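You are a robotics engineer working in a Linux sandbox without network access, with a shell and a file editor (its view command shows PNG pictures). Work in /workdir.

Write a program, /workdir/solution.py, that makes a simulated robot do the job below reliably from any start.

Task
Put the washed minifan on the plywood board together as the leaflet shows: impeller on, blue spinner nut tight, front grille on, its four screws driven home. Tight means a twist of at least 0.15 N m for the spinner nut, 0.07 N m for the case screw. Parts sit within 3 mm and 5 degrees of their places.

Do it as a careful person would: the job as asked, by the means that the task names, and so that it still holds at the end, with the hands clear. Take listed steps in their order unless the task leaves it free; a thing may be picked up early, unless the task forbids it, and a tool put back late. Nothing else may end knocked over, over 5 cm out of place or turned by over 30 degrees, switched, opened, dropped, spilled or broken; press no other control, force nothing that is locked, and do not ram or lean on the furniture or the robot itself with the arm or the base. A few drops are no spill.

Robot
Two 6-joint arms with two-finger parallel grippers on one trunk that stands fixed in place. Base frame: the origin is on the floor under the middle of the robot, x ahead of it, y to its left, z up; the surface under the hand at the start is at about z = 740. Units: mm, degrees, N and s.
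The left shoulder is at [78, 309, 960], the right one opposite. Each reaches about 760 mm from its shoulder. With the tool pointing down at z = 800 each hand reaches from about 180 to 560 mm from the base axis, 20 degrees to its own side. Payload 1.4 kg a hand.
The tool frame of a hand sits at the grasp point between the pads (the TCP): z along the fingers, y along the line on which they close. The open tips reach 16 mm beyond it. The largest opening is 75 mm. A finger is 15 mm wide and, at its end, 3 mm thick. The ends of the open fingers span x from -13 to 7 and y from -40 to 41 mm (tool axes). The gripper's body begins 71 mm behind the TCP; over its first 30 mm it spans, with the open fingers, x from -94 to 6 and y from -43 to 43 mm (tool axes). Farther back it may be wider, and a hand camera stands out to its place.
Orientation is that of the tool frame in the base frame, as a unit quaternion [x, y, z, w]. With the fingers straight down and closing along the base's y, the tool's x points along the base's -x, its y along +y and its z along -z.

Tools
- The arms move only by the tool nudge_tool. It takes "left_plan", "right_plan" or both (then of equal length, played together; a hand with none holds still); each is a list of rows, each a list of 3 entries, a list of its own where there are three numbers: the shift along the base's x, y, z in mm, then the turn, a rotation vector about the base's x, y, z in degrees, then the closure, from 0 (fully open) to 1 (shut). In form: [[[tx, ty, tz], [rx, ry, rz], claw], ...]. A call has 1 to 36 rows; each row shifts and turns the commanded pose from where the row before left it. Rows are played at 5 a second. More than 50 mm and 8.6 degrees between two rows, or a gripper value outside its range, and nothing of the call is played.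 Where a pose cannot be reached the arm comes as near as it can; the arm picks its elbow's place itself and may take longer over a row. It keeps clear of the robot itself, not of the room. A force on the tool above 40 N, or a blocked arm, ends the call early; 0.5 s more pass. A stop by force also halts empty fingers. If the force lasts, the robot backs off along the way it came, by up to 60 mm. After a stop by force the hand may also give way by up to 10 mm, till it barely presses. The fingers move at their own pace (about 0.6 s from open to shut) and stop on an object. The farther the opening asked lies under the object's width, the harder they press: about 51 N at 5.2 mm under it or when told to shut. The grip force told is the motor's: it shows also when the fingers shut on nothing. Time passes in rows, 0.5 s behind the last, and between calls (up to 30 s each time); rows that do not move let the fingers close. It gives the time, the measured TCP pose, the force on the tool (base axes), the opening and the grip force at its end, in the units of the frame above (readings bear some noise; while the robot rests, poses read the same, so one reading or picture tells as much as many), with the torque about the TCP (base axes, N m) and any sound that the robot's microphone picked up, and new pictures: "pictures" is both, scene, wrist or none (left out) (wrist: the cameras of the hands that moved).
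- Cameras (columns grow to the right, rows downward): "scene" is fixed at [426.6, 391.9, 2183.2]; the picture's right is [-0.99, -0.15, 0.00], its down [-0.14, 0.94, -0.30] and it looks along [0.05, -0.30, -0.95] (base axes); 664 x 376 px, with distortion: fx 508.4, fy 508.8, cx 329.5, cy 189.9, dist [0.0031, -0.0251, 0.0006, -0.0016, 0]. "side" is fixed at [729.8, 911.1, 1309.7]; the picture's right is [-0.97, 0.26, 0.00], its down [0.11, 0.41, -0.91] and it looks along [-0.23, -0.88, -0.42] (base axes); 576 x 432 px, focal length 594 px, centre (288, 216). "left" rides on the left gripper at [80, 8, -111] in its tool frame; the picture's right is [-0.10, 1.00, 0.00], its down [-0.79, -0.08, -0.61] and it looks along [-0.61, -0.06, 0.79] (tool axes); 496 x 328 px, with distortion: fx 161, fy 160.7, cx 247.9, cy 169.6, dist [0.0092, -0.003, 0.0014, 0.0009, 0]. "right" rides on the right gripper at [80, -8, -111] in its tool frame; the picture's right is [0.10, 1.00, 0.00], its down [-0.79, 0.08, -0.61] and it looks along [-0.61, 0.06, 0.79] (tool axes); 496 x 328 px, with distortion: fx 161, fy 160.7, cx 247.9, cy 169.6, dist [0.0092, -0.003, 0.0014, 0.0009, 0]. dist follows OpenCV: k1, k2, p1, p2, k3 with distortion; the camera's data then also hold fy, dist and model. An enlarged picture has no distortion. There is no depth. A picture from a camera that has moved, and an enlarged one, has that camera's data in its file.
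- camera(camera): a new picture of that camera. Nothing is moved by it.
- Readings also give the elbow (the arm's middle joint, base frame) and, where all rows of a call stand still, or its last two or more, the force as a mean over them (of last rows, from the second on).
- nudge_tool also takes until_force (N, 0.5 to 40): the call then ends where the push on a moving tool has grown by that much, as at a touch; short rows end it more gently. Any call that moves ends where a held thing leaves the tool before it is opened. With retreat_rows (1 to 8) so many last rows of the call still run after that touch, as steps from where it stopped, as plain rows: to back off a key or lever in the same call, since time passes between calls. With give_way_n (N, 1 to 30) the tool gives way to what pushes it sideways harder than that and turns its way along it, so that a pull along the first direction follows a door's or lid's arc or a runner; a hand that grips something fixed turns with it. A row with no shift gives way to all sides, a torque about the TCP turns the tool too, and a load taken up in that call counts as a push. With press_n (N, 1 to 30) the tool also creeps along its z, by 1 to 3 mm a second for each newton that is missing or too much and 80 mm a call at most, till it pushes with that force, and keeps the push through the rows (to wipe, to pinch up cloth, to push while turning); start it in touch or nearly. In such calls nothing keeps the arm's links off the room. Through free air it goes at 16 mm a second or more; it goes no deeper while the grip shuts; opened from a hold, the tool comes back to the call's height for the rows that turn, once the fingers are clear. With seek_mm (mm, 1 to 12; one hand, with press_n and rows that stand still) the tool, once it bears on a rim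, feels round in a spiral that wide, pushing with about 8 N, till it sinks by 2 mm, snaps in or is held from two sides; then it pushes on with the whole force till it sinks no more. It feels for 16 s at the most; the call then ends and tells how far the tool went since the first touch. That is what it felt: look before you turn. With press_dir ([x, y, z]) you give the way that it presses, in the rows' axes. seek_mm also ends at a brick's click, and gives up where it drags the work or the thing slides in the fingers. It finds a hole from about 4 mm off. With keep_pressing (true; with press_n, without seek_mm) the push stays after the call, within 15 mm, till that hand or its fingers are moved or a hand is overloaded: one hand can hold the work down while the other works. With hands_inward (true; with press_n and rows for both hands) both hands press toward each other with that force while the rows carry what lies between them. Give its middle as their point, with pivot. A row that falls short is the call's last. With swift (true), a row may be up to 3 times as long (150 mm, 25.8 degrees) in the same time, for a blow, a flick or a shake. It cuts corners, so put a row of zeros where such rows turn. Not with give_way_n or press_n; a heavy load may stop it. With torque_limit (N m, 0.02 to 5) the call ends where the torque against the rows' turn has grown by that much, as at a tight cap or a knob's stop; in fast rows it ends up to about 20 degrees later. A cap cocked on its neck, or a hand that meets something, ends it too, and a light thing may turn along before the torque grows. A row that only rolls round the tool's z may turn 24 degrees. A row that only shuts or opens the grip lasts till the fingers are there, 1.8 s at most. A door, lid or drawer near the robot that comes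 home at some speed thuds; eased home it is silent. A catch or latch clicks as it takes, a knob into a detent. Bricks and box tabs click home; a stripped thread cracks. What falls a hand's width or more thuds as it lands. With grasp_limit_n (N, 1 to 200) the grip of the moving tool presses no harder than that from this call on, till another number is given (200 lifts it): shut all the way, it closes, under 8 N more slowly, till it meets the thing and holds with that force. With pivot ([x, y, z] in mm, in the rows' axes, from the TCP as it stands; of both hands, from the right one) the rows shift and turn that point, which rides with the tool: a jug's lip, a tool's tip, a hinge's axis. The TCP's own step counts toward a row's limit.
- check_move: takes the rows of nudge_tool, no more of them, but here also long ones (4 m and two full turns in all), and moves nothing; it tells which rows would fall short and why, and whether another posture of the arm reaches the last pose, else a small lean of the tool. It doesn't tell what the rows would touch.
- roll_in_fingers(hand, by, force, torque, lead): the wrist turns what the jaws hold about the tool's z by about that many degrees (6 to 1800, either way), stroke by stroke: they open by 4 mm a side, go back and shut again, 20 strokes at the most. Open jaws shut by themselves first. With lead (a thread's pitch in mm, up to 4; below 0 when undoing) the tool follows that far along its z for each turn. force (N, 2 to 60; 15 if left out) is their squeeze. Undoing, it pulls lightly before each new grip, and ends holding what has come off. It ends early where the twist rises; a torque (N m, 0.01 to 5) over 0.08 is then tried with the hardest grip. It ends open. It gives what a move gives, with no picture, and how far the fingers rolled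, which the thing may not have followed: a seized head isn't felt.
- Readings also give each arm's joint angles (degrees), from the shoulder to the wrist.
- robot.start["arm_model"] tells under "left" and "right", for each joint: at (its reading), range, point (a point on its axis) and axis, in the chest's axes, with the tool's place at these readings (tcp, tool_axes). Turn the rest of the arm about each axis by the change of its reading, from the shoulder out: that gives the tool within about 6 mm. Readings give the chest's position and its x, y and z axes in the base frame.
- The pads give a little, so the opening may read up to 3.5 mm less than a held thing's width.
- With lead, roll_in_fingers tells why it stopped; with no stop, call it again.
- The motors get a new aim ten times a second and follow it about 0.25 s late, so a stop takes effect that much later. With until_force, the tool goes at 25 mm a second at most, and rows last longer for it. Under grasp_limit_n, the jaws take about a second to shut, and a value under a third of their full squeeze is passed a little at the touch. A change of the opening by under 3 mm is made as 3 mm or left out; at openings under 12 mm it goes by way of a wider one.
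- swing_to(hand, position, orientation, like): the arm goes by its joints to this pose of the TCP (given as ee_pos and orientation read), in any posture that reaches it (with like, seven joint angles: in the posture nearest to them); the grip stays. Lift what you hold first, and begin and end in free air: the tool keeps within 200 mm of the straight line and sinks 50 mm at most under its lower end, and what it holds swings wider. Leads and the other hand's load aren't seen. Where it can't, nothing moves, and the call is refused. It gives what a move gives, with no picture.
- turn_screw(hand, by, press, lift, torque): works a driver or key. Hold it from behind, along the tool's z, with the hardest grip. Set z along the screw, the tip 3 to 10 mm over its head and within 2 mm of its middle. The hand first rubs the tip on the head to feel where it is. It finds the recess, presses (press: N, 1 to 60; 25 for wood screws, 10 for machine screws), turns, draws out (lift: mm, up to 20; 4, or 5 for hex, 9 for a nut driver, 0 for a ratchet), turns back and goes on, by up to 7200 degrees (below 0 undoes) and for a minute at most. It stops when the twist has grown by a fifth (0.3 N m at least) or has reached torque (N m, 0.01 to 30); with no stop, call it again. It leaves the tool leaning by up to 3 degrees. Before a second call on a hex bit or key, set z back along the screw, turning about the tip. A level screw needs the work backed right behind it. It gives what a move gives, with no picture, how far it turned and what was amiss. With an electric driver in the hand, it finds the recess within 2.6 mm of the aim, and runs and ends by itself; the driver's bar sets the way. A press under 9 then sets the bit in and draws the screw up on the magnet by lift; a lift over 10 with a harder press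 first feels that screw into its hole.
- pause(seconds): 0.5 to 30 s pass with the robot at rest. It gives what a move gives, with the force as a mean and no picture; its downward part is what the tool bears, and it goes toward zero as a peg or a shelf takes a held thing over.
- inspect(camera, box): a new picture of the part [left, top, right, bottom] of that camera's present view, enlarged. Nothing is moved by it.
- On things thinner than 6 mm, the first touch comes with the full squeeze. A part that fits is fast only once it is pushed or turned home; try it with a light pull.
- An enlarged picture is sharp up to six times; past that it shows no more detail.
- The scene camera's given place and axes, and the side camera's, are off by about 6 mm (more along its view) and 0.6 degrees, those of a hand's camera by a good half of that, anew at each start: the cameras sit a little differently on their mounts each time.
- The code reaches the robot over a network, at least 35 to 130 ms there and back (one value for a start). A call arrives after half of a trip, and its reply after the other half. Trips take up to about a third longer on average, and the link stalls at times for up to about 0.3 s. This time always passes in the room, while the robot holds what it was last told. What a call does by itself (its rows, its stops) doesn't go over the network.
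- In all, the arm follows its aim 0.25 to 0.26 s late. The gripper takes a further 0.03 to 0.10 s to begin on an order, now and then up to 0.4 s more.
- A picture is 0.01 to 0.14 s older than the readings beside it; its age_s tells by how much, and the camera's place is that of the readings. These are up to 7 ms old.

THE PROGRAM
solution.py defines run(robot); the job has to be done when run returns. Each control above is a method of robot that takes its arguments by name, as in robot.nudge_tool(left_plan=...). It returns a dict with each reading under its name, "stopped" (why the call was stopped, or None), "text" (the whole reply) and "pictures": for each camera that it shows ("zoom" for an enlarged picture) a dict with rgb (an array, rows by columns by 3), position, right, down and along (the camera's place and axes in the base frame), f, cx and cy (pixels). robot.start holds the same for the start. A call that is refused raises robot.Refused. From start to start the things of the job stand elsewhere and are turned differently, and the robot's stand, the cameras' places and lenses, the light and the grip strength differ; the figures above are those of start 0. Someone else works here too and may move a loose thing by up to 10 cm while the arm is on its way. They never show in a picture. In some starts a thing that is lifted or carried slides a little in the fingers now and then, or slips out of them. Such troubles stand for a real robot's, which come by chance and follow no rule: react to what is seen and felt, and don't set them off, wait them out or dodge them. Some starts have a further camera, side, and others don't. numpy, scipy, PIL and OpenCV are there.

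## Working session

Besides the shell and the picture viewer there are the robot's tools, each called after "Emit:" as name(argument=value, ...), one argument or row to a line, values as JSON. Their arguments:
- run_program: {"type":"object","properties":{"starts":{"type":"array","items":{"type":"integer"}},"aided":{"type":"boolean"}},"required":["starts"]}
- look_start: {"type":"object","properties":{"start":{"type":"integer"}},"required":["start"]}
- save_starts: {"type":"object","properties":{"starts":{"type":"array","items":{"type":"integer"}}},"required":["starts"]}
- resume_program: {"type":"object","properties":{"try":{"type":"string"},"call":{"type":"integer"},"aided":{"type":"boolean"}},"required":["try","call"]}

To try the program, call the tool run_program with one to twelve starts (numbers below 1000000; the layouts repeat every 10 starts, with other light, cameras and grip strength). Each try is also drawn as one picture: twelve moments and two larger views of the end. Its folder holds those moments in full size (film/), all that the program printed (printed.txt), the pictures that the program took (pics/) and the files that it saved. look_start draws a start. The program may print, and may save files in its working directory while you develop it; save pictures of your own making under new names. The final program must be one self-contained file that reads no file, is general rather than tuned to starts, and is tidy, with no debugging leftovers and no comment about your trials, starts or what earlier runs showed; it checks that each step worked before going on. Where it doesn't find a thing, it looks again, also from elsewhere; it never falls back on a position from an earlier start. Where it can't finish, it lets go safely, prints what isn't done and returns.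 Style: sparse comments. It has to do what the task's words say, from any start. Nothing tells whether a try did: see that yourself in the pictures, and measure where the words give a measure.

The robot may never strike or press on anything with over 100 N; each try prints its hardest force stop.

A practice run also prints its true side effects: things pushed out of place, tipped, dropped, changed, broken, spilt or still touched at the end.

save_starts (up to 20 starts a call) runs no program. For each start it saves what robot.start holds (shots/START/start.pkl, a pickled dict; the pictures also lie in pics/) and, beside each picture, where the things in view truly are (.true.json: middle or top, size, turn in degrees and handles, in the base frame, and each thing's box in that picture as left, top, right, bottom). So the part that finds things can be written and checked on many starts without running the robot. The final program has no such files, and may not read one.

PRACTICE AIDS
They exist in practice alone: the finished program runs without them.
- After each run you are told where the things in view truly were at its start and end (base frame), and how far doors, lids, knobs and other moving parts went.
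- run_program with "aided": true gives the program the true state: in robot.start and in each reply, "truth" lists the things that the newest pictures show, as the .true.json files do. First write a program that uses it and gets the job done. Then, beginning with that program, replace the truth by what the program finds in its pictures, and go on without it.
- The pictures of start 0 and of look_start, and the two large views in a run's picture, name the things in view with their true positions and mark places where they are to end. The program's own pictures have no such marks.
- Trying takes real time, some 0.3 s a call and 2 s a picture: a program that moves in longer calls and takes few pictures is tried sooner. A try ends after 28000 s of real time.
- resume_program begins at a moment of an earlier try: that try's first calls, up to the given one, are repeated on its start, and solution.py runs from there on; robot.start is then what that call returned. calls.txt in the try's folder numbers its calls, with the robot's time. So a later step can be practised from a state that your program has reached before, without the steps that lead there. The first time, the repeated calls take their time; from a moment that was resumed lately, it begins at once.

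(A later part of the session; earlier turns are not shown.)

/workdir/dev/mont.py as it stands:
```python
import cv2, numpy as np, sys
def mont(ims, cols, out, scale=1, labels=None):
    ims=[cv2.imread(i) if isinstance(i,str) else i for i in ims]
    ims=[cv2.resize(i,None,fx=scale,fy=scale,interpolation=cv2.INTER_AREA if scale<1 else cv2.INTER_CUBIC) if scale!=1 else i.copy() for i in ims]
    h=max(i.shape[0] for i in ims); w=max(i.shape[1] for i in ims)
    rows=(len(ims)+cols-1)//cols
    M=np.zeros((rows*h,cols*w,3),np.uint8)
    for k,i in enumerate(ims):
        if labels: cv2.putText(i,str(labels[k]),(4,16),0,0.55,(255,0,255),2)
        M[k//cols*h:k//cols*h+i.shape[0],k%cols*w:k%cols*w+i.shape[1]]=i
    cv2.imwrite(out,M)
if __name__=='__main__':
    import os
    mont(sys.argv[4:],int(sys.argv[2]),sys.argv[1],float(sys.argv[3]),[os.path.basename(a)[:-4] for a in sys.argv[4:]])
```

```bash
cd /workdir && cat src/e_board.py src/f_loose.py
```

```text
# ---------------------------------------------------------------- the board

DRIVER_LEAN, DRIVER_REACH, DRIVER_SWING = 58, 118.0, 50
PEG = HOLDERS[0]


def look_from(hand, point, distance, lean=0, aside=0, gap=None):
    view = hand.viewpoint(point, distance, lean, aside)
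    if view is not None:
        hand.travel(view, gap=gap)
    return view is not None


def sight(hand, model=cage, tries=6, radius=140):
    """Looks at the fan on the board from where the hand is. Returns its pose as seen, or None."""
    fit = Fit(hand.shot(at(hand.board, -25 * Z), radius), model, hand.board, hand.doubt_of(hand.board), tries)
    if fit.score < 0.6:
        return None
    hand.learn(fit.pose, fit.information)
    return fit.pose


def inspect_fan(hand, model=cage, views=((270, 0, 0),)):
    """Sights the fan from the given distances, leans and sides, and from others where that fails."""
    wanted, seen = len(views), None
    for view in (*views, (270, 30, 25), (270, 30, -25), (300, 10, 0)):
        found = sight(hand, model, 24, 160) if look_from(hand, hand.board[:3, 3], *view) else None
        seen, wanted = (seen, wanted) if found is None else (found, wanted - 1)
        if not wanted:
            break
    if seen is None:
        raise Failed("the fan is not to be seen")
    return seen


def search_cage(hand, shot):
    level = shift(z=hand.board[2, 3])
    middle = level @ pose(hand.base * (X + Y) + 550 * unit(hand.pose[:3, 2] * (X + Y)))
    ground, best = Ground(shot, middle, -30, 450, 450), None
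    for point, share in ground.peaks(ground.yellow(), 90, 4):
        for yaw in (0, 30, 60) if share > 0.2 and (best is None or best.score < 0.72) else ():
            hand.expect_board(middle @ pose(point * (X + Y), rot(Z * yaw)), 25, 10)
            fit = Fit(shot, cage, hand.board, hand.doubt_of(hand.board), 15)
            if fit.count > 150 and (best is None or fit.score > best.score):
                best = fit
    return best if best and best.score > 0.6 else None


def find_board(hand):
    """Finds the cage, and by the grille beside it which way the board lies."""
    ahead = hand.toward((600, 0, 0))
    for aside, out in ((0, 430), (30, 400), (-30, 400), (0, 300), (60, 350)):
        yaw = ahead + aside
        place = (hand.base + out * rot(Z * yaw)[:, 0]) * (X + Y) + (hand.board[2, 3] + 230) * Z
        hand.travel(pose(place, leaning(yaw, 35)), 200, gap=OPEN)
        shot = hand.shot()
        fit = search_cage(hand, shot)
        if fit is None:
            continue
        ground = Ground(shot, fit.pose, -70, 360, 360)
        ways = [a for a in (0, 90, 180, 270) if abs(wrap(heading(fit.pose[:3, 1]) + a)) < 85]
        shares = [ground.yellow()[np.linalg.norm((ground.points - rot(Z * a) @ (-255 * X))[..., :2], axis=2) < 90].mean()
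                  for a in ways]
        if max(shares) > 0.25:
            seen = fit.pose @ spin(ways[np.argmax(shares)])
            hand.expect_board(pose(seen[:3, 3] * (X + Y) + hand.board[2, 3] * Z, rot(Z * heading(seen[:3, 0]))), 60, 10)
            hand.learn(seen, np.linalg.inv(spread(3, 1)))
            return
    raise Failed("the board with the cage was not found")


def calibrate(hand):
    for point in ((40, -130, -87), (200, -20, -87), (-150, -100, -87)):
        place = at(hand.board, point)
        R = leaning(hand.toward(place), 15)
        hand.travel(hand.raised(pose(place - R @ (hand.mount[:3, 3] + 400 * rot(-Y * 32)[:, 2]), R), 120), gap=OPEN)
        if hand.find_camera():
            return inspect_fan(hand, views=((270, 30, -30), (270, 30, 30), (380, 45, 0)))
    raise Failed(f"the {hand.side} camera does not show the fingers clearly")


def gripping(point, yaw, lean, ahead):
    """The pose with the fingers' lowest corners level with the point and this far behind it."""
    R = leaning(yaw, lean)
    return pose(point - ahead * rot(Z * yaw)[:, 0] - R @ FINGER_CORNER, R)


def driving_pose(hand, head, swing):
    return pose(head + DRIVER_REACH * Z, leaning(hand.toward(head) + swing, DRIVER_LEAN))


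def drawn(way):
    """How the board moves, in its own axes, when its peg is drawn this way."""
    turn = np.degrees(np.cross(PEG, way)[2] / (235 ** 2 + PEG[:2] @ PEG[:2]))
    return pose(PEG + way) @ spin(turn) @ pose(-PEG)


def working_way(left, right):
    """The least slide of the board that brings the screws into the right arm's reach and the fan into the left's."""
    def room(way):
        heads = at(right.board @ drawn(way), HOLES + 25 * Z)
        poses = [driving_pose(right, head, swing) for head in heads for swing in (-DRIVER_SWING, DRIVER_SWING)]
        knobs = at(left.board @ drawn(way), [[-250, 0, -20], [0, 0, 60]])
        return min(*map(right.room, poses), *(left.room(pose(p, leaning(left.toward(p), 42))) for p in knobs))

    ways = sorted((np.array([x, -y, 0.0]) for x in range(0, 181, 10) for y in range(0, 101, 10)), key=norm)
    return next((way for way in ways if room(way) > 3), None)


def grip_peg(hand, run):
    """Takes the board by one of its pegs, so that the arm can draw it along the run."""
    middle = at(hand.board, HOLDERS.mean(0))
    find = lambda: Fit(hand.shot(middle, 70), holders, hand.board, hand.doubt_of(hand.board), 12)
    for aside in (0, 30, -30, 0):
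        fit = find() if look_from(hand, middle, 230, 10, aside, gap=38) else None
        if fit is None or fit.score < 0.6:
            continue
        start = at(fit.pose, PEG - 12 * Z)
        grips = (gripping(start, hand.toward(start + run / 2), lean, 3) for lean in (15, 0, 25, 35, 45, -15))
        grip = next((T for T in grips if hand.can(shift(z=40) @ T, T, pose(run + 15 * unit(run)) @ T, pose(run + 50 * Z) @ T)), None)
        if grip is None:
            break
        hand.travel(shift(z=40) @ grip, 0)
        fit = find()
        grip = pose((fit.score > 0.5) * (at(fit.pose, PEG - 12 * Z) - start)) @ grip
        hand.move(shift(z=30) @ grip, grip, pace=(8, 4), rest=1)
        hand.settle(grip, within=1.5)
        hand.move(gap=0, rest=1, grasp_limit_n=200)
        if 13 < hand.gap < 21:
            return
        hand.move(gap=38, rest=1)
    raise Failed("the board could not be taken by its peg")


def slide_board(hand, way):
    """Draws the board this way, in its own axes. Returns how it has moved."""
    run = hand.board[:3, :3] @ way * (X + Y)
    grip_peg(hand, run)
    before = hand.pose
    if not hand.move(pose(run) @ before, pace=(6, 3), rest=1):
        hand.move(pose(2 * (before[:3, 3] + run) - hand.pose[:3, 3], before[:3, :3]), pace=(4, 3), rest=1)
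    hand.relax()
    moved = (hand.pose[:3, 3] - before[:3, 3]) @ hand.board[:3, :3] * (X + Y)
    hand.move(gap=38, rest=1)
    hand.move(shift(z=50) @ hand.pose, pace=(12, 4))
    return drawn(moved)


# ---------------------------------------------------------------- loose things

class Part:
    """A loose thing, with its outline, its look from above and where the fingers take it."""

    def __init__(self, name, model, patch, side, radius, middle, grip, width, turns=(0,), rest=np.eye(4)):
        self.name, self.model, self.patch, self.side = name, model, patch, side
        self.radius, self.middle, self.grip, self.width = radius, middle, grip, width
        self.turns, self.rest = turns, rest


IMPELLER = Part("impeller", impeller, (Ground.white, 8500, 10), 1, 35, 22, 18, 32)
NUT = Part("spinner nut", nut, (Ground.blue, 800, 2), -1, 25, 10, 4, 27.5)
GRILLE = Part("grille", grille, (Ground.yellow, 36000, 14), -1, 140, 15, 21, 42, (0, 30, 60), shift(z=4.7))


def look(hand, part, guess, doubt, tries=3):
    """The part's pose as the hand sees it near the guess, or None."""
    radius = part.radius + 2.5 * np.sqrt(doubt[0, 0])
    fit = Fit(hand.shot(at(guess, part.middle * Z), radius), part.model, guess, doubt, tries)
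    return fit.pose if fit.score > 0.55 and fit.count > 40 else None


def search(hand, part):
    """Looks over the board for the part, then at it from close by."""
    mask, area, bridge = part.patch
    for x, y in ((200, -20), (100, -130), (280, 60), (0, 100), (-150, -100), (-250, 60)):
        if not look_from(hand, at(hand.board, (part.side * x, y, -RIM_HEIGHT)), 380, 5, gap=OPEN):
            continue
        ground = Ground(hand.shot(), hand.board, part.middle - RIM_HEIGHT, 500, 300)
        ground.seen &= np.linalg.norm(ground.points[..., :2], axis=2) > 125
        for point, _ in list(ground.blobs(mask(ground), area, bridge))[:3]:
            if not look_from(hand, at(hand.board, point), 170 + part.radius, 5):
                continue
            shot = hand.shot(at(hand.board, point), part.radius + 35)
            guesses = [hand.board @ shift(point[0], point[1], -RIM_HEIGHT) @ spin(a) @ part.rest for a in part.turns]
            doubt = spread(12, 12, 6, 0.6, 0.6, 10 if len(guesses) > 1 else 0.1)
            fit = max((Fit(shot, part.model, guess, doubt, 6) for guess in guesses), key=lambda fit: fit.score)
            if fit.score > 0.55 and fit.count > 40:
                return fit.pose
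    raise Failed(f"the {part.name} was not found")


def least_lean(hand, points, swings=(0,)):
    """The most upright lean at which the hand reaches all the points, also when swung round them."""
    reaches = lambda lean: all(hand.room(gripping(p, hand.toward(p) + a, lean, 3)) > 4 for p in points for a in swings)
    return next((lean for lean in range(10, 48, 2) if reaches(lean)), 48)


def approach(hand, point, lean, ahead, yaws):
    """A grip at the point that the arm can take from above."""
    for yaw in yaws:
        grip = gripping(point, yaw, lean, ahead)
        if hand.clear(grip) and hand.can(shift(z=35) @ grip, grip):
            return yaw
    return None


def pick(hand, part, target, swings=(0,)):
    """Takes the part up so that it can be brought upright to the target. Returns its pose in the hand."""
    for _ in range(4):
        seen = search(hand, part)
        point = at(seen, part.grip * Z)
        lean = least_lean(hand, [point + 35 * Z])
        lean = max(lean, least_lean(hand, [at(target, (part.grip + z) * Z) for z in (0, 45)], swings))
        yaw = approach(hand, point, lean, 3, hand.toward(point) + np.array([0, 15, -15, 30, -30, 45, -45, 60, -60]))
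        if yaw is None:
            raise Failed(f"the {part.name} lies out of reach")
        hand.travel(gripping(point + 35 * Z, yaw, lean, 3), gap=min(part.width + 24, OPEN))
        seen = look(hand, part, seen, spread(5, 5, 4, 0.5, 0.5, 1))
        if seen is None:
            continue
        grip = gripping(at(seen, part.grip * Z), yaw, lean, 3)
        hand.move(shift(z=20) @ grip, grip, pace=(7, 4), rest=1)
        hand.settle(grip, within=0.8)
        hand.move(gap=0, rest=1, grasp_limit_n=35)
        held = inv(hand.pose) @ seen
        held[1, 3] = 0
        if abs(hand.gap + 1.5 - part.width) < 3.5 and not hand.move(shift(z=25) @ grip, pace=(5, 4)):
            return held
        hand.move(gap=min(part.width + 24, OPEN), rest=1)
    raise Failed(f"the {part.name} could not be picked up")


def in_hand(hand, part, held):
    """Looks how the part sits in the fingers. Returns None if it is not there."""
    if abs(hand.gap + 1.5 - part.width) > 3.5:
        return None
    seen = look(hand, part, hand.pose @ held, spread(1.5, 1.5, 1.5, 1, 1, 1))
    return None if seen is None else inv(hand.pose) @ seen


def upright(hand, held, place, yaw):
    """The hand's pose, heading for yaw, that stands the held thing upright with its origin at the place."""
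    T = pose(place, hand.board[:3, :3]) @ inv(held)
    return pose(place, rot(Z * (yaw - heading(np.cross(T[:3, 1], Z))))) @ pose(-place) @ T
```

```bash
cd /workdir && for f in dev/hooks.py dev/prep.py dev/mk.sh dev/rs.sh dev/e12.py dev/e13.py dev/e14.py dev/e15.py dev/e16.py; do echo "### $f"; cat $f; done
```

```text
### dev/hooks.py


# ======== development only
import pickle, time, sys
np.set_printoptions(precision=2, suppress=True, linewidth=190)
_log = None; _n = [0]; _t0 = time.time()
def log(*a):
    global _log
    _log = _log or open('log.txt', 'w')
    print(*a, file=_log, flush=True)
class Spy:
    def __init__(s, r): s.r = r; s.n = 0; s.last = r.start
    def __getattr__(s, k):
        f = getattr(s.r, k)
        if not callable(f) or k == 'Refused': return f
        def g(**kw):
            o = f(**kw); s.n += 1; s.last = o; return o
        return g
def truth(o):
    th = {}
    for t in o.get('truth', []): th.setdefault(t['name'], []).append(t)
    return th
_move = Hand.move
def _lmove(s, *a, **k):
    r = _move(s, *a, **k); o = s.reply; b = inv(s.board) @ s.pose
    log('#%d %s t%.1f %s at' % (s.robot.n, sys._getframe(1).f_code.co_name, o['time'], s.side[0]), b[:3, 3], 'err', s.reading[:3, 3] - s.aim[:3, 3], rotvec(s.reading @ inv(s.aim)),
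        'F', s.force, 'M', o[s.side + '_moment'], 'gap', s.gap, o[s.side + '_grasp_force'], r or '', note(o))
    return r
Hand.move = _lmove
_fit = Fit.__init__
def _lfit(s, shot, model, guess, doubt, tries=4):
    t = time.time(); _fit(s, shot, model, guess, doubt, tries); _n[0] += 1
    name = 'f%03d_%s' % (_n[0], model.__name__.strip('<>'))
    log('   ', name, 'score %.2f n %d' % (s.score, s.count), 'off', offset(guess, s.pose), '%.1fs' % (time.time() - t))
    pickle.dump(dict(rgb=cv2.imencode('.png', shot.rgb.astype(np.uint8))[1], free=cv2.imencode('.png', shot.free)[1], f=shot.f, centre=shot.centre, camera=shot.camera, guess=guess, doubt=doubt, tries=tries,
                     pose=s.pose, score=s.score, information=s.information, meta=getattr(shot, 'meta', None), model=model.__name__, pixel=Edges(shot, model, s.pose).pixel), open(name + '.pkl', 'wb'))
Fit.__init__ = _lfit
def keep(shot, name):
    pickle.dump(dict(rgb=cv2.imencode('.png', shot.rgb.astype(np.uint8))[1], free=cv2.imencode('.png', shot.free)[1], f=shot.f, centre=shot.centre, camera=shot.camera, meta=getattr(shot, 'meta', None)), open(name + '.pkl', 'wb'))
STIFF = []
_take = Hand.take
def _ltake(s, o):
    _take(s, o)
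    if hasattr(s, 'aim'):
        T = s.reading; J = slopes(lambda x: np.r_[forward(s.base, s.joints + x)[:3, 3] / 1000 * 57.296, rotvec(forward(s.base, s.joints + x) @ inv(T))], 6)
        STIFF.append(np.r_[inverse(s.base, s.aim) - s.joints, -J.T @ np.r_[s.force, o[s.side + '_moment']], s.joints]); np.save('stiff.npy', STIFF)
Hand.take = _ltake
def true_board(o):
    t = truth(o).get('fan board'); return t and (t[0]['centre'], t[0]['yaw'])
def note(o):
    return ' | '.join(l for l in o['text'].split('\n') if not l.startswith(('left_', 'right_', 'time:', 'chest', 'truth', 'left joints', 'right joints')) and l.strip())[:330]
import base64, zlib
def checkpoint(robot, name, hands, **more):
    st = {h.side: {k: v for k, v in h.__dict__.items() if k not in ('robot', 'reply', 'wide', 'claw_')} for h in hands}
    for h in hands: st[h.side]['wide'] = (h.wide.f, h.wide.centre, h.wide.free.shape)
    pickle.dump(dict(call=robot.n, hands=st, more=more), open('ck_%s.pkl' % name, 'wb')); log('CHECKPOINT', name, robot.n)
def restore(robot):
    d = pickle.loads(base64.b64decode(STATE)); hs = []; robot.n = d['call']
    for side in ('left', 'right'):
        h = Hand.__new__(Hand); h.__dict__.update(d['hands'][side]); h.robot = robot; f, c, sh = h.wide
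        h.wide = Shot(dict(rgb=np.zeros(sh + (3,)), f=f, cx=c[0], cy=c[1]), np.eye(4)); h.reply = robot.start; hs.append(h)
    return hs[0], hs[1], d['more']
def tell(robot, *names):
    for t in robot.last.get('truth', []):
        if t['name'] in names: log('      TRUE', t['name'], t['centre'], t['yaw'], t['tilt'], t['foot_top_z'])
def snap(hand, name, point, radius):
    s = hand.shot(point, radius); keep(s, name); return s
_shot = Hand.shot
def _lshot(s, *a, **k):
    r = _shot(s, *a, **k); o = s.robot.last; z = o['pictures']['zoom']
    r.meta = dict(side=s.side, base=s.base, joints=s.joints, bias=s.bias, mount=s.mount, board=s.board, gap=s.gap, aim=s.aim, q7=s.reply[s.side + '_joint angles'], nominal=Shot(z).camera, hand=s.pose)
    return r
Hand.shot = _lshot
### dev/prep.py
def prepare(robot):
    R,L=Hand(robot,'right'),Hand(robot,'left')
    L.park(); find_board(R); calibrate(R); log('board',R.board[:3,3],heading(R.board[:3,0]),R.bias,true_board(robot.last))
    L.expect_board(R.board,25,4)
    way=working_way(L,R); log('way',way); home=R.board
    D=slide_board(R,way if way is not None else np.array([180,-100,0.]))
    R.expect_board(R.board@D,12,4); inspect_fan(R); L.expect_board(R.board,15,3); log('again',working_way(L,R),R.board[:3,3],heading(R.board[:3,0]),true_board(robot.last))
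    R.park(); calibrate(L); log('board',L.board[:3,3],heading(L.board[:3,0]),L.bias); L.park()
    checkpoint(robot,'ready',(L,R),home=home)
    return L,R,home
### dev/mk.sh
#!/bin/bash
cd /workdir; cat src/*.py dev/hooks.py "$@" > solution.py; python3 -m py_compile solution.py
### dev/rs.sh
#!/bin/bash
# rs.sh runs/NNN_startK/ck_x.pkl dev/eN.py
cd /workdir; (cat src/*.py dev/hooks.py; python3 -c "
import base64,pickle,sys
b=open('$1','rb').read(); print('STATE =',repr(base64.b64encode(b).decode())); print('call',pickle.loads(b)['call'],file=sys.stderr)"; cat $2) > solution.py; python3 -m py_compile solution.py
### dev/e12.py
def prepare(robot):
    R,L=Hand(robot,'right'),Hand(robot,'left')
    L.park(); find_board(R); calibrate(R); log('board',R.board[:3,3],heading(R.board[:3,0]),R.bias,true_board(robot.last))
    L.expect_board(R.board,25,4)
    way=working_way(L,R); log('way',way); home=R.board
    D=slide_board(R,way if way is not None else np.array([180,-100,0.]))
    R.expect_board(R.board@D,12,4); inspect_fan(R); L.expect_board(R.board,15,3); log('again',working_way(L,R),R.board[:3,3],heading(R.board[:3,0]),true_board(robot.last))
    R.park(); calibrate(L); log('board',L.board[:3,3],heading(L.board[:3,0]),L.bias); L.park()
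    checkpoint(robot,'ready',(L,R),home=home)
    return L,R,home
def run(robot):
    robot=Spy(robot); L,R,home=prepare(robot); h=R
    held=pick(h,IMPELLER,h.board@shift(z=-41)); log('held',held[:3,3]); tell(robot,'fan impeller')
    yaw=h.toward(h.board[:3,3])
    h.travel(upright(h,held,at(h.board,25*Z),yaw),90)
    held=in_hand(h,IMPELLER,held); log('held',held[:3,3],rotvec(held))
    seen=sight(h); log('seen',seen is not None)
    seen=h.board if seen is None else seen
    h.settle(upright(h,held,at(seen,4*Z),yaw),held[:3,3])
    for z in range(0,-46,-8):
        h.move(upright(h,held,at(seen,z*Z),yaw),pace=(2,2)); p=at(inv(seen)@h.pose,held[:3,3]); log('   z',z,p)
        if p[2]-z>6: break
    h.relax(); h.move(gap=56,rest=3); h.move(shift(z=50)@h.pose,pace=(10,4)); snap(h,'after',at(seen,-10*Z),60); tell(robot,'fan impeller')
    R.park(); checkpoint(robot,'imp',(L,R),home=home)
    h=L
    held=pick(h,NUT,h.board,(-45,45)); log('held',held[:3,3],rotvec(held)); 
    yaw=h.toward(h.board[:3,3])+45
    h.travel(upright(h,held,at(h.board,25*Z),yaw),70)
    held=in_hand(h,NUT,held); log('held',held[:3,3],rotvec(held)); tell(robot,'spinner nut')
    seen=sight(h); log('seen',seen is not None)
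    snap(h,'nut_over',at(h.board,10*Z),40)
    checkpoint(robot,'nut_over',(L,R),held=held,seen=seen,home=home,yaw=yaw)
### dev/e13.py
def run(robot):
    robot=Spy(robot); L,R,more=restore(robot); h=L; home=more['home']
    held=pick(h,NUT,h.board,(-45,45)); log('held',held[:3,3],rotvec(held)); 
    yaw=h.toward(h.board[:3,3])+45
    h.travel(upright(h,held,at(h.board,12*Z),yaw),70)
    held=in_hand(h,NUT,held); log('held',held[:3,3],rotvec(held)); tell(robot,'spinner nut')
    seen=sight(h); log('seen',seen is not None); seen=h.board if seen is None else seen
    h.settle(upright(h,held,at(seen,4*Z),yaw),held[:3,3])
    snap(h,'nut_over',at(h.board,5*Z),25); tell(robot,'spinner nut')
    checkpoint(robot,'nut_over',(L,R),held=held,seen=seen,home=home,yaw=yaw)
    where=lambda: at(inv(seen)@h.pose,held[:3,3])
    for z in range(2,-9,-2):
        h.move(upright(h,held,at(seen,z*Z),yaw),pace=(1,2)); log('   z',z,where())
    snap(h,'nut_on',at(h.board,5*Z),25); tell(robot,'spinner nut','fan impeller')
    c=seen[:3,3]
    for k in range(8):
        z=where()[2]; T=upright(h,held,at(seen,(z-3)*Z),yaw)
        h.move(*[swung(T,c,-a) for a in np.arange(7.5,91,7.5)]); log('  turned',where())
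        h.relax(); h.move(gap=36,rest=2)
        s=look(h,NUT,seen@shift(z=z),spread(2,2,2,1,1,.1)); tell(robot,'spinner nut','fan impeller'); 
        if s is not None: log('   nut',offset(seen,s)[:3])
        T=upright(h,held,at(seen,z*Z),yaw)
        h.move(*[swung(T,c,-a) for a in np.arange(82.5,-1,-7.5)]); h.settle(T,held[:3,3],1.0); h.move(gap=0,rest=5)
    checkpoint(robot,'nut_8',(L,R),held=held,seen=seen,home=home,yaw=yaw)
### dev/e14.py
def run(robot):
    robot=Spy(robot); L,R,more=restore(robot); h=L; home,held,seen,yaw=(more[k] for k in('home','held','seen','yaw'))
    where=lambda: at(inv(seen)@h.pose,held[:3,3]); c=seen[:3,3]; z=-9
    for k in range(20):
        T=upright(h,held,at(seen,z*Z),yaw); z-=.25
        h.move(gap=0,rest=1)
        st=h.move(*[swung(T,c,-a) for a in np.arange(7.5,91,7.5)],torque_limit=0.15); a=-wrap(heading(h.pose[:3,1])-heading(T[:3,1])); log('  turned',a,where())
        if st:
            h.move(rest=3); snap(h,'nut_t%d'%k,at(h.board,0*Z),25); tell(robot,'spinner nut','fan impeller')
            checkpoint(robot,'nut_stop',(L,R),held=held,seen=seen,home=home,yaw=yaw)
            for b in range(3,40,3):
                h.move(swung(T,c,-a-b),rest=2); log('  turned',-wrap(heading(h.pose[:3,1])-heading(T[:3,1])),'cmd',a+b,h.reply['left_moment'])
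                if abs(h.reply['left_moment'][2])>.9: break
            snap(h,'nut_u%d'%k,at(h.board,0*Z),25); tell(robot,'spinner nut','fan impeller')
            break
        h.move(gap=38,rest=1)
        h.move(*[swung(T,c,-a) for a in np.arange(75,-1,-15)],pace=(50,20),swift=True)
        if k%4==3: snap(h,'nut_k%d'%k,at(h.board,0*Z),25); tell(robot,'spinner nut','fan impeller')
### dev/e15.py
def run(robot):
    robot=Spy(robot); L,R,home=prepare(robot); h=L
    held=pick(h,GRILLE,h.board); log('held',held[:3,3],rotvec(held)); tell(robot,'front grille')
    def over(z):
        return min((h.board@shift(z=z)@spin(a)@inv(held) for a in (0,90,180,270)),key=lambda T:abs(wrap(heading(np.cross(T[:3,1],Z))-h.toward(h.board[:3,3]))))
    h.travel(over(30),110)
    held=in_hand(h,GRILLE,held); log('held',held[:3,3],rotvec(held)); tell(robot,'front grille')
    h.settle(over(8),held[:3,3]); snap(h,'g_over',at(h.board,0*Z),140)
    checkpoint(robot,'g_over',(L,R),held=held,home=home)
    for z in range(6,-7,-3):
        h.move(over(z),pace=(1,2)); log('   z',z,offset(h.board,h.pose@held))
    snap(h,'g_on',at(h.board,0*Z),140); tell(robot,'front grille','motor cage')
    h.relax(); h.move(gap=66,rest=1); h.move(shift(z=40)@h.pose,pace=(10,4))
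    for v in ((270,0,0),(270,30,0),(270,45,30)):
        look_from(h,h.board[:3,3],*v); s=h.shot(h.board[:3,3],150)
        g=Fit(s,grille,h.board,h.doubt_of(h.board)+spread(1,1)); p=Fit(s,posts,g.pose,spread(1,1,1,.2,.2,1)); tell(robot,'front grille','motor cage')
    for k,hole in enumerate(HOLES):
        if look_from(h,at(h.board,hole),150,0): snap(h,'g_hole%d'%k,at(h.board,hole+5*Z),15)
    h.park(); checkpoint(robot,'grille',(L,R),home=home)
### dev/e16.py
def run(robot):
    robot=Spy(robot); L,R,more=restore(robot); h=R; home=more['home']
    inspect_fan(h,grille)
    top=at(h.board,HOLDERS[2]); hole=at(h.board,HOLES[0])
    lean=least_lean(h,[hole+14*Z,hole+45*Z],(-20,20)); yaw=approach(h,top+6*Z,lean,0,h.toward(top)+np.array([0,15,-15,30,-30,45,60,75,90])); log('lean',lean,yaw,h.toward(top))
    h.travel(gripping(top+36*Z,yaw,lean,0),gap=22)
    fit=Fit(h.shot(at(h.board,HOLDERS.mean(0)),55),holders,h.board,h.doubt_of(h.board),12); top=at(fit.pose,HOLDERS[2])
    snap(h,'s_hover',top+5*Z,12)
    grip=gripping(top+5.5*Z,yaw,lean,0); h.move(shift(z=12)@grip,grip,pace=(7,4),rest=1); h.settle(grip,within=.7); snap(h,'s_around',top+5*Z,12)
    h.move(gap=0,rest=1,grasp_limit_n=30); held=inv(h.pose)@pose(top-6.5*Z,h.board[:3,:3]); held[1,3]=0
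    h.move(shift(z=20)@grip,pace=(4,4)); snap(h,'s_lifted',at(h.pose@held,9*Z),12); tell(robot,'case screw')
    h.travel(upright(h,held,hole+25*Z,h.toward(hole)),70)
    seen=sight(h,grille); log('seen',seen is not None); seen=h.board if seen is None else seen
    yaw=h.toward(hole); goal=lambda z:upright(h,held,at(seen,HOLES[0]+z*Z),yaw); where=lambda: at(inv(seen)@h.pose,held[:3,3])-HOLES[0]
    h.settle(goal(10),held[:3,3]); snap(h,'s_over',at(seen,HOLES[0]+12*Z),14)
    look_from(L,at(L.board,HOLES[0]),280,10); snap(L,'s_obs0',at(L.board,HOLES[0]+12*Z),14)
    checkpoint(robot,'s_over',(L,R),home=home,held=held,seen=seen)
    for z in range(8,-9,-2):
        h.move(goal(z),pace=(1,2)); log('   z',z,where())
        if z in(4,-2,-8): snap(L,'s_obs_z%d'%z,at(L.board,HOLES[0]+12*Z),14); tell(robot,'case screw')
    h.relax(); h.move(gap=16,rest=1); h.move(shift(z=30)@h.pose,pace=(5,4)); snap(L,'s_obs_free',at(L.board,HOLES[0]+12*Z),14); tell(robot,'case screw','front grille')
    checkpoint(robot,'s_in',(L,R),home=home,held=held,seen=seen)
    p=at(h.board,(270,-20,-87)); T=gripping(p,h.toward(p),40,0); h.travel(shift(z=10)@T,gap=0)
    J=slopes(lambda x: np.r_[forward(h.base,h.joints+x)[:3,3]/1000*57.296,rotvec(forward(h.base,h.joints+x)@inv(h.reading))],6); K=np.array([80,80,80,10,10,10.])
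    q0=h.angles(T); r=rot(Z*h.toward(p))
    for F in ([0,0,-3],[0,0,-6],[0,0,-10],[0,0,-15],[0,0,-20],[0,4,-20],[0,-4,-20],[4,0,-20],[-4,0,-20],[0,0,-10],[0,0,-3]):
        dq=np.degrees(J.T@np.r_[r@F,0,0,0]/K); h.move(h.true_pose(q0+dq,h.bias),pace=(4,2),rest=3)
        log('  F',F,'read',h.force@r,'dq',dq,'got',h.joints-q0,'tau',STIFF[-1][6:12],'K',STIFF[-1][6:12]/np.radians(STIFF[-1][:6]))
    h.move(shift(z=30)@T,pace=(8,3))
```

```bash
cd /workdir && ls runs/021_start2 runs/021_start2/pics | head -80; cat dev/vz.py dev/pv.py dev/crop.py dev/lg.py; cat runs/021_start2/log.txt | cut -c1-200 | head -60
```

```text
runs/021_start2:
calls.txt
ck_s_in.pkl
ck_s_over.pkl
f001_grille.pkl
f002_holders.pkl
f003_grille.pkl
film
film.png
log.txt
pics
printed.txt
s_around.pkl
s_hover.pkl
s_lifted.pkl
s_obs0.pkl
s_obs_free.pkl
s_obs_z-2.pkl
s_obs_z-8.pkl
s_obs_z4.pkl
s_over.pkl
solution.py
stiff.npy

runs/021_start2/pics:
134_zoom.json
134_zoom.png
138_zoom.json
138_zoom.png
139_zoom.json
139_zoom.png
145_zoom.json
145_zoom.png
149_zoom.json
149_zoom.png
151_zoom.json
151_zoom.png
154_zoom.json
154_zoom.png
163_zoom.json
163_zoom.png
167_zoom.json
167_zoom.png
171_zoom.json
171_zoom.png
176_zoom.json
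176_zoom.png
180_zoom.json
180_zoom.png
import sys,json,pickle,glob,os,time
sys.path.insert(0,'/workdir/dev')
from mont import mont
for f in sorted(glob.glob('/workdir/src/*.py')): exec(compile(open(f).read(),f,'exec'))
np.set_printoptions(precision=2,suppress=True,linewidth=170)
def overlay(shot,items,s=1.5,gamma=1):
    im=np.ascontiguousarray((255*(shot.rgb[...,::-1]/255)**gamma).astype(np.uint8)); im[shot.free==0]//=2
    im=cv2.resize(im,None,fx=s,fy=s,interpolation=cv2.INTER_CUBIC)
    for (model,T),col in zip(items,[(255,0,255),(255,255,0),(0,0,255)]):
        for u,v in (Edges(shot,model,T).pixel+.5)*s-.5: cv2.circle(im,(int(u*16),int(v*16)),14,col,-1,cv2.LINE_AA,4)
    return im
def marks(shot,model,T,s=3,gamma=1,crop=None,tone=None):
    im=np.ascontiguousarray((255*(shot.rgb[...,::-1]/255)**gamma).astype(np.uint8))
    if tone: im=cv2.cvtColor(cv2.normalize(shot.tone(tone),None,0,255,cv2.NORM_MINMAX).astype(np.uint8),cv2.COLOR_GRAY2BGR)
    im[shot.free==0]//=2
    im=cv2.resize(im,None,fx=s,fy=s,interpolation=cv2.INTER_CUBIC); e=Edges(shot,model,T)
    if len(e.points)<1: return im
    a,f,g=e.nearest(shot,2)
    for (u,v),k,w in zip((e.pixel+.5)*s-.5,f,a): cv2.circle(im,(int(u*16),int(v*16)),20,(0,0,255) if not k else (0,200,0) if abs(w)<.8 else (255,0,255),-1,cv2.LINE_AA,4)
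    if crop is not None:
        lo=np.maximum((e.pixel.min(0)-crop)*s,0).astype(int); hi=((e.pixel.max(0)+crop)*s).astype(int); im=im[lo[1]:hi[1],lo[0]:hi[0]]
    return np.ascontiguousarray(im)
def diagnose(items,model,reach=2.5):
    """items: (shot,T). per call site in the model: share found, median offset px and mm"""
    import inspect, collections
    acc=collections.defaultdict(list)
    for shot,T in items:
        o=Outline(at(inv(T),shot.camera[:3,3])); sites=[]; add=o.add
        def spy(*a,**k):
            f=sys._getframe(1)
            while 'b_vision' in f.f_code.co_filename: f=f.f_back
            sites.append((f.f_code.co_filename,f.f_lineno)); add(*a,**k)
        o.add=spy; model(o)
        for site,part in zip(sites,o.parts):
            if len(part[0])==0: continue
            e=Edges(shot,lambda q:q.parts.append(part),T)
            if len(e.points)==0: continue
            a,f,g=e.nearest(shot,reach); d=shot.local(at(T,e.points))[:,2]/shot.f
            acc[site]+=list(zip(a,f,g,a*d))
    import linecache
    for site,v in sorted(acc.items()):
        v=np.array(v); k=v[:,1]>0
        if k.any(): print('%4d found %.2f px %5.2f mm %5.2f mad %.2f con %.2f |'%(len(v),k.mean(),np.median(v[k,0]),np.median(v[k,3]),np.median(abs(v[k,0]-np.median(v[k,0]))),np.median(v[k,2])),linecache.getline(*site).strip()[:80])
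def load(f):
    d=pickle.load(open(f,'rb')); s=Shot(dict(rgb=cv2.imdecode(d['rgb'],1),f=d['f'],cx=d['centre'][0],cy=d['centre'][1]),d['camera']); s.free=cv2.imdecode(d['free'],0); return s,d
def picture(f,s=1,gamma=.8,dots=True):
    shot,d=load(f); im=np.ascontiguousarray((255*(shot.rgb[...,::-1]/255)**gamma).astype(np.uint8))
    im=cv2.resize(im,None,fx=s,fy=s,interpolation=cv2.INTER_CUBIC if s>=1 else cv2.INTER_AREA)
    if dots:
        for u,v in (d.get('pixel',np.zeros((0,2)))+.5)*s-.5: cv2.circle(im,(int(u*16),int(v*16)),12,(255,0,255),-1,cv2.LINE_AA,4)
    cv2.putText(im,f.split('start')[-1][:-4]+' %.2f'%d.get('score',0),(4,14),0,.45,(255,255,0),1,cv2.LINE_AA)
    return im
exec(open('/workdir/dev/vz.py').read())
cols,s=int(sys.argv[1]),float(sys.argv[2]); mont([picture(f,s,dots=not os.environ.get('RAW')) for f in sys.argv[3:]],cols,'/workdir/v/a.png')
exec(open('/workdir/dev/vz.py').read())
# crop.py cols scale w h file:u:v ...
cols,s,w,h=int(sys.argv[1]),float(sys.argv[2]),int(sys.argv[3]),int(sys.argv[4]); out=[]
for a in sys.argv[5:]:
    f,*uv=a.split(':'); im=picture(f,s,dots=not os.environ.get('RAW')); u,v=[float(x)*s for x in uv] if uv else (im.shape[1]/2,im.shape[0]/2)
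    im=cv2.getRectSubPix(im,(int(w*s),int(h*s)),(u,v)); cv2.putText(im,f.split('start')[-1][:-4],(4,14),0,.45,(255,255,0),1,cv2.LINE_AA); out.append(im)
mont(out,cols,'/workdir/v/a.png')
import sys,re
f=sys.argv[1]; f=f if f.endswith('.txt') else f'/workdir/runs/{f}/log.txt'
a=int(sys.argv[2]) if len(sys.argv)>2 else 0; b=int(sys.argv[3]) if len(sys.argv)>3 else 10**9
skip=sys.argv[4].split(',') if len(sys.argv)>4 else []
n=a if a==0 else -1
for l in open(f):
    m=re.match(r'#(\d+) (\S+)',l)
    if m: n=int(m[1])
    if a<=n<=b and not (m and (m[2] in skip or '#' in skip) and 'stopped' not in l and 'reach' not in l and 'sound' not in l):
        l=re.sub(r'\[ +','[',re.sub(r' +',' ',l.rstrip())); l=re.sub(r'(\d\.\d)\d+',r'\1',l) if m else l
        print(l[:260])
#110 travel t160.6 r at [ -0.53 -38.12 147.04] err [-0.22 -0.24 -0.19] [ 0.17 -0.2  -0.03] F [-2.  -1.8 -0.7] M [-0.02, 0.01, -0.02] gap 37.7 0.0  
    f001_grille score 0.85 n 373 off [ 0.92  0.21 -0.46  0.07 -0.09 -0.01] 0.4s
lean 36 12.38984879461725 12.38984879461725
#113 travel t165.8 r at [173.67 -79.6  -15.99] err [0.69 0.26 2.01] [-0.1   0.42 -0.08] F [-0.7  0.   1.5] M [-0.03, 0.01, -0.03] gap 21.8 0.1  
    f002_holders score 0.70 n 110 off [ 1.14 -4.08 -0.11  0.36 -0.03 -0.05] 0.3s
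#116 run t168.0 r at [176.   -84.02 -47.48] err [ 0.29 -1.05  1.52] [-0.21  0.4  -0.11] F [-0.4  0.7  0.6] M [0.01, 0.07, 0.01] gap 21.8 0.1  
#117 settle t168.9 r at [174.03 -84.22 -49.13] err [-0.31  0.85 -0.18] [ 0.05 -0.05 -0.04] F [0.9 0.1 1.2] M [-0.02, 0.0, -0.02] gap 21.8 0.1  
#118 settle t169.7 r at [175.09 -83.23 -49.43] err [ 0.89  0.05 -0.48] [ 0.08 -0.05 -0.15] F [-1.9 -0.7  0.5] M [-0.02, -0.03, 0.03] gap 21.8 0.1  
#119 settle t170.5 r at [175.47 -84.56 -49.81] err [-0.31 -0.65 -0.88] [-0.03  0.05  0.18] F [ 1.4  0.9 -0.7] M [-0.06, 0.02, 0.01] gap 21.8 0.0  
#120 settle t171.3 r at [174.53 -84.21 -48.43] err [-0.21  0.35  0.52] [-0.07  0.05  0.29] F [ 0.   0.1 -1.6] M [0.02, -0.01, -0.02] gap 21.8 0.1  
#122 run t172.8 r at [174.82 -83.45 -47.64] err [0.59 0.25 1.32] [-0.01 -0.2   0.18] F [1.3 0.9 0. ] M [0.01, 0.02, 0.0] gap 7.8 41.2  
#123 run t174.7 r at [173.89 -84.3  -28.08] err [-0.38  0.92  0.87] [-0.05 -0.2   0.29] F [ 0.7  0.3 -1.7] M [0.02, -0.02, 0.05] gap 7.8 41.8  
      TRUE case screw [448.0, -215.0, 793.0] -77.0 3 [784.0, 802.0]
      TRUE case screw [401.0, -226.0, 773.0] -77.0 0 [764.0, 782.0]
      TRUE case screw [459.0, -259.0, 773.0] -77.0 0 [764.0, 782.0]
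      TRUE case screw [411.0, -270.0, 773.0] -77.0 0 [764.0, 782.0]
#125 travel t179.0 r at [-74.27  72.71  53.85] err [ 0.22 -0.51 -0.52] [ 0.09 -0.03 -0.12] F [0.3 0.6 0.2] M [0.03, 0.02, 0.02] gap 7.8 41.5  
    f003_grille score 0.92 n 100 off [ 0.16 -0.7   1.23  0.03 -0.05 -0.21] 0.2s
seen True
#127 settle t180.4 r at [-75.07  72.72  41.75] err [0.02 0.64 1.25] [ 0.07  0.08 -0.17] F [-3.6 -2.8 -0.6] M [0.02, -0.01, 0.0] gap 7.8 41.6  
#128 settle t181.2 r at [-74.76  72.21  39.85] err [-0.38  0.24 -0.65] [-0.07  0.15 -0.19] F [0.2 0.7 0.8] M [-0.01, 0.02, 0.0] gap 7.8 42.2  
#136 travel t186.4 l at [-143.62  -13.57  114.13] err [-1.32  0.92  2.07] [-0.1  -0.04  0.02] F [-1.7  0.9 -0.6] M [0.01, -0.02, 0.05] gap 66.0 0.0  
CHECKPOINT s_over 137
#138 run t187.7 r at [-74.9   72.45  39.05] err [-0.21  0.41  0.55] [-0.07  0.15 -0.19] F [-2.7 -1.8  0.2] M [0.02, -0.03, 0.0] gap 7.8 41.2  
   z 8 [-0.43 -0.17  8.53]
#139 run t188.9 r at [-74.9   72.45  39.05] err [-0.24  0.39  2.55] [-0.07  0.15 -0.19] F [-2.3 -2.7 -0.6] M [0.03, 0.04, 0.02] gap 7.8 41.2  
   z 6 [-0.43 -0.17  8.53]
#140 run t190.2 r at [-73.71  72.13  36.76] err [-0.26 -0.84  2.25] [-0.11  0.29 -0.21] F [1.5 1.4 0.3] M [0.02, 0.01, -0.04] gap 7.8 41.6  
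   z 4 [ 0.75 -0.56  6.24]
      TRUE case screw [538.0, 62.0, 857.0] -52.0 2 [847.0, 866.0]
      TRUE case screw [401.0, -226.0, 773.0] -77.0 0 [764.0, 782.0]
      TRUE case screw [459.0, -259.0, 773.0] -77.0 0 [764.0, 782.0]
      TRUE case screw [411.0, -270.0, 773.0] -77.0 0 [764.0, 782.0]
#142 run t191.5 r at [-73.71  72.13  36.76] err [-0.29 -0.86  4.26] [-0.11  0.29 -0.21] F [0.9 0.8 0.4] M [-0.03, 0.0, 0.02] gap 7.8 41.4  
   z 2 [ 0.75 -0.56  6.24]
#143 run t192.7 r at [-73.71  72.13  36.76] err [-0.31 -0.89  6.26] [-0.11  0.29 -0.21] F [ 0.5  1.1 -0.6] M [-0.03, -0.02, -0.01] gap 7.8 41.4  
   z 0 [ 0.75 -0.56  6.24]
#144 run t193.9 r at [-73.13  72.39  36.46] err [ 0.06 -1.41  7.96] [-0.07  0.3  -0.32] F [-0.5 -0.2  0.1] M [-0.01, 0.06, -0.04] gap 7.8 41.3  
   z -2 [ 1.32 -0.29  5.94]
      TRUE case screw [539.0, 62.0, 857.0] -52.0 2 [847.0, 866.0]
      TRUE case screw [401.0, -226.0, 773.0] -77.0 0 [764.0, 782.0]
      TRUE case screw [459.0, -259.0, 773.0] -77.0 0 [764.0, 782.0]
      TRUE case screw [411.0, -270.0, 773.0] -77.0 0 [764.0, 782.0]
#146 run t195.2 r at [-73.13  72.39  36.46] err [ 0.04 -1.43  9.96] [-0.07  0.3  -0.32] F [-0.3 -0.8  0.4] M [0.01, -0.01, 0.0] gap 7.8 41.4  
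   z -4 [ 1.32 -0.29  5.94]
#147 run t196.5 r at [-73.51  73.31  35.35] err [ 0.81 -0.86 10.86] [-0.2  -0.15  0.1 ] F [-2.2 -1.3 -1. ] M [0.02, 0.01, -0.02] gap 7.8 41.2  
   z -6 [1.03 0.83 4.84]
#148 run t197.7 r at [-73.51  73.31  35.35] err [ 0.79 -0.88 12.86] [-0.2  -0.15  0.1 ] F [-1.2 -0.7  0.7] M [0.02, -0.02, -0.01] gap 7.8 41.5  
   z -8 [1.03 0.83 4.84]
      TRUE case screw [540.0, 62.0, 856.0] -52.0 2 [846.0, 865.0]
      TRUE case screw [401.0, -226.0, 773.0] -77.0 0 [764.0, 782.0]
      TRUE case screw [459.0, -259.0, 773.0] -77.0 0 [764.0, 782.0]
      TRUE case screw [411.0, -270.0, 773.0] -77.0 0 [764.0, 782.0]
#150 relax t198.6 r at [-72.52  74.38  48.87] err [ 1.1 -0.9 13.5] [ 0.08 -0.01  0.17] F [3.5 3.4 0.1] M [0.0, 0.01, -0.03] gap 7.8 41.1  
#151 run t199.6 r at [-72.77  74.12  47.86] err [ 0.8 -0.7 12.5] [-0. -0.  0.] F [ 0.4 -0.1  0. ] M [0.04, 0.03, 0.02] gap 16.0 0.0  
#152 run t202.1 r at [-71.86  74.77  90.06] err [ 0.71 -1.01 12.15] [ 0.03 -0.1  -0.01] F [-3.6 -3.3 -1.1] M [0.03, -0.03, 0.01] gap 16.0 0.1  
      TRUE front grille [483.0, -28.0, 854.0] -77.0 0 [834.0, 873.0]
      TRUE case screw [547.0, 68.0, 850.0] 113.0 78 [842.0, 858.0]
      TRUE case screw [401.0, -226.0, 773.0] -77.0 0 [764.0, 782.0]
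      TRUE case screw [459.0, -259.0, 773.0] -77.0 0 [764.0, 782.0]
```

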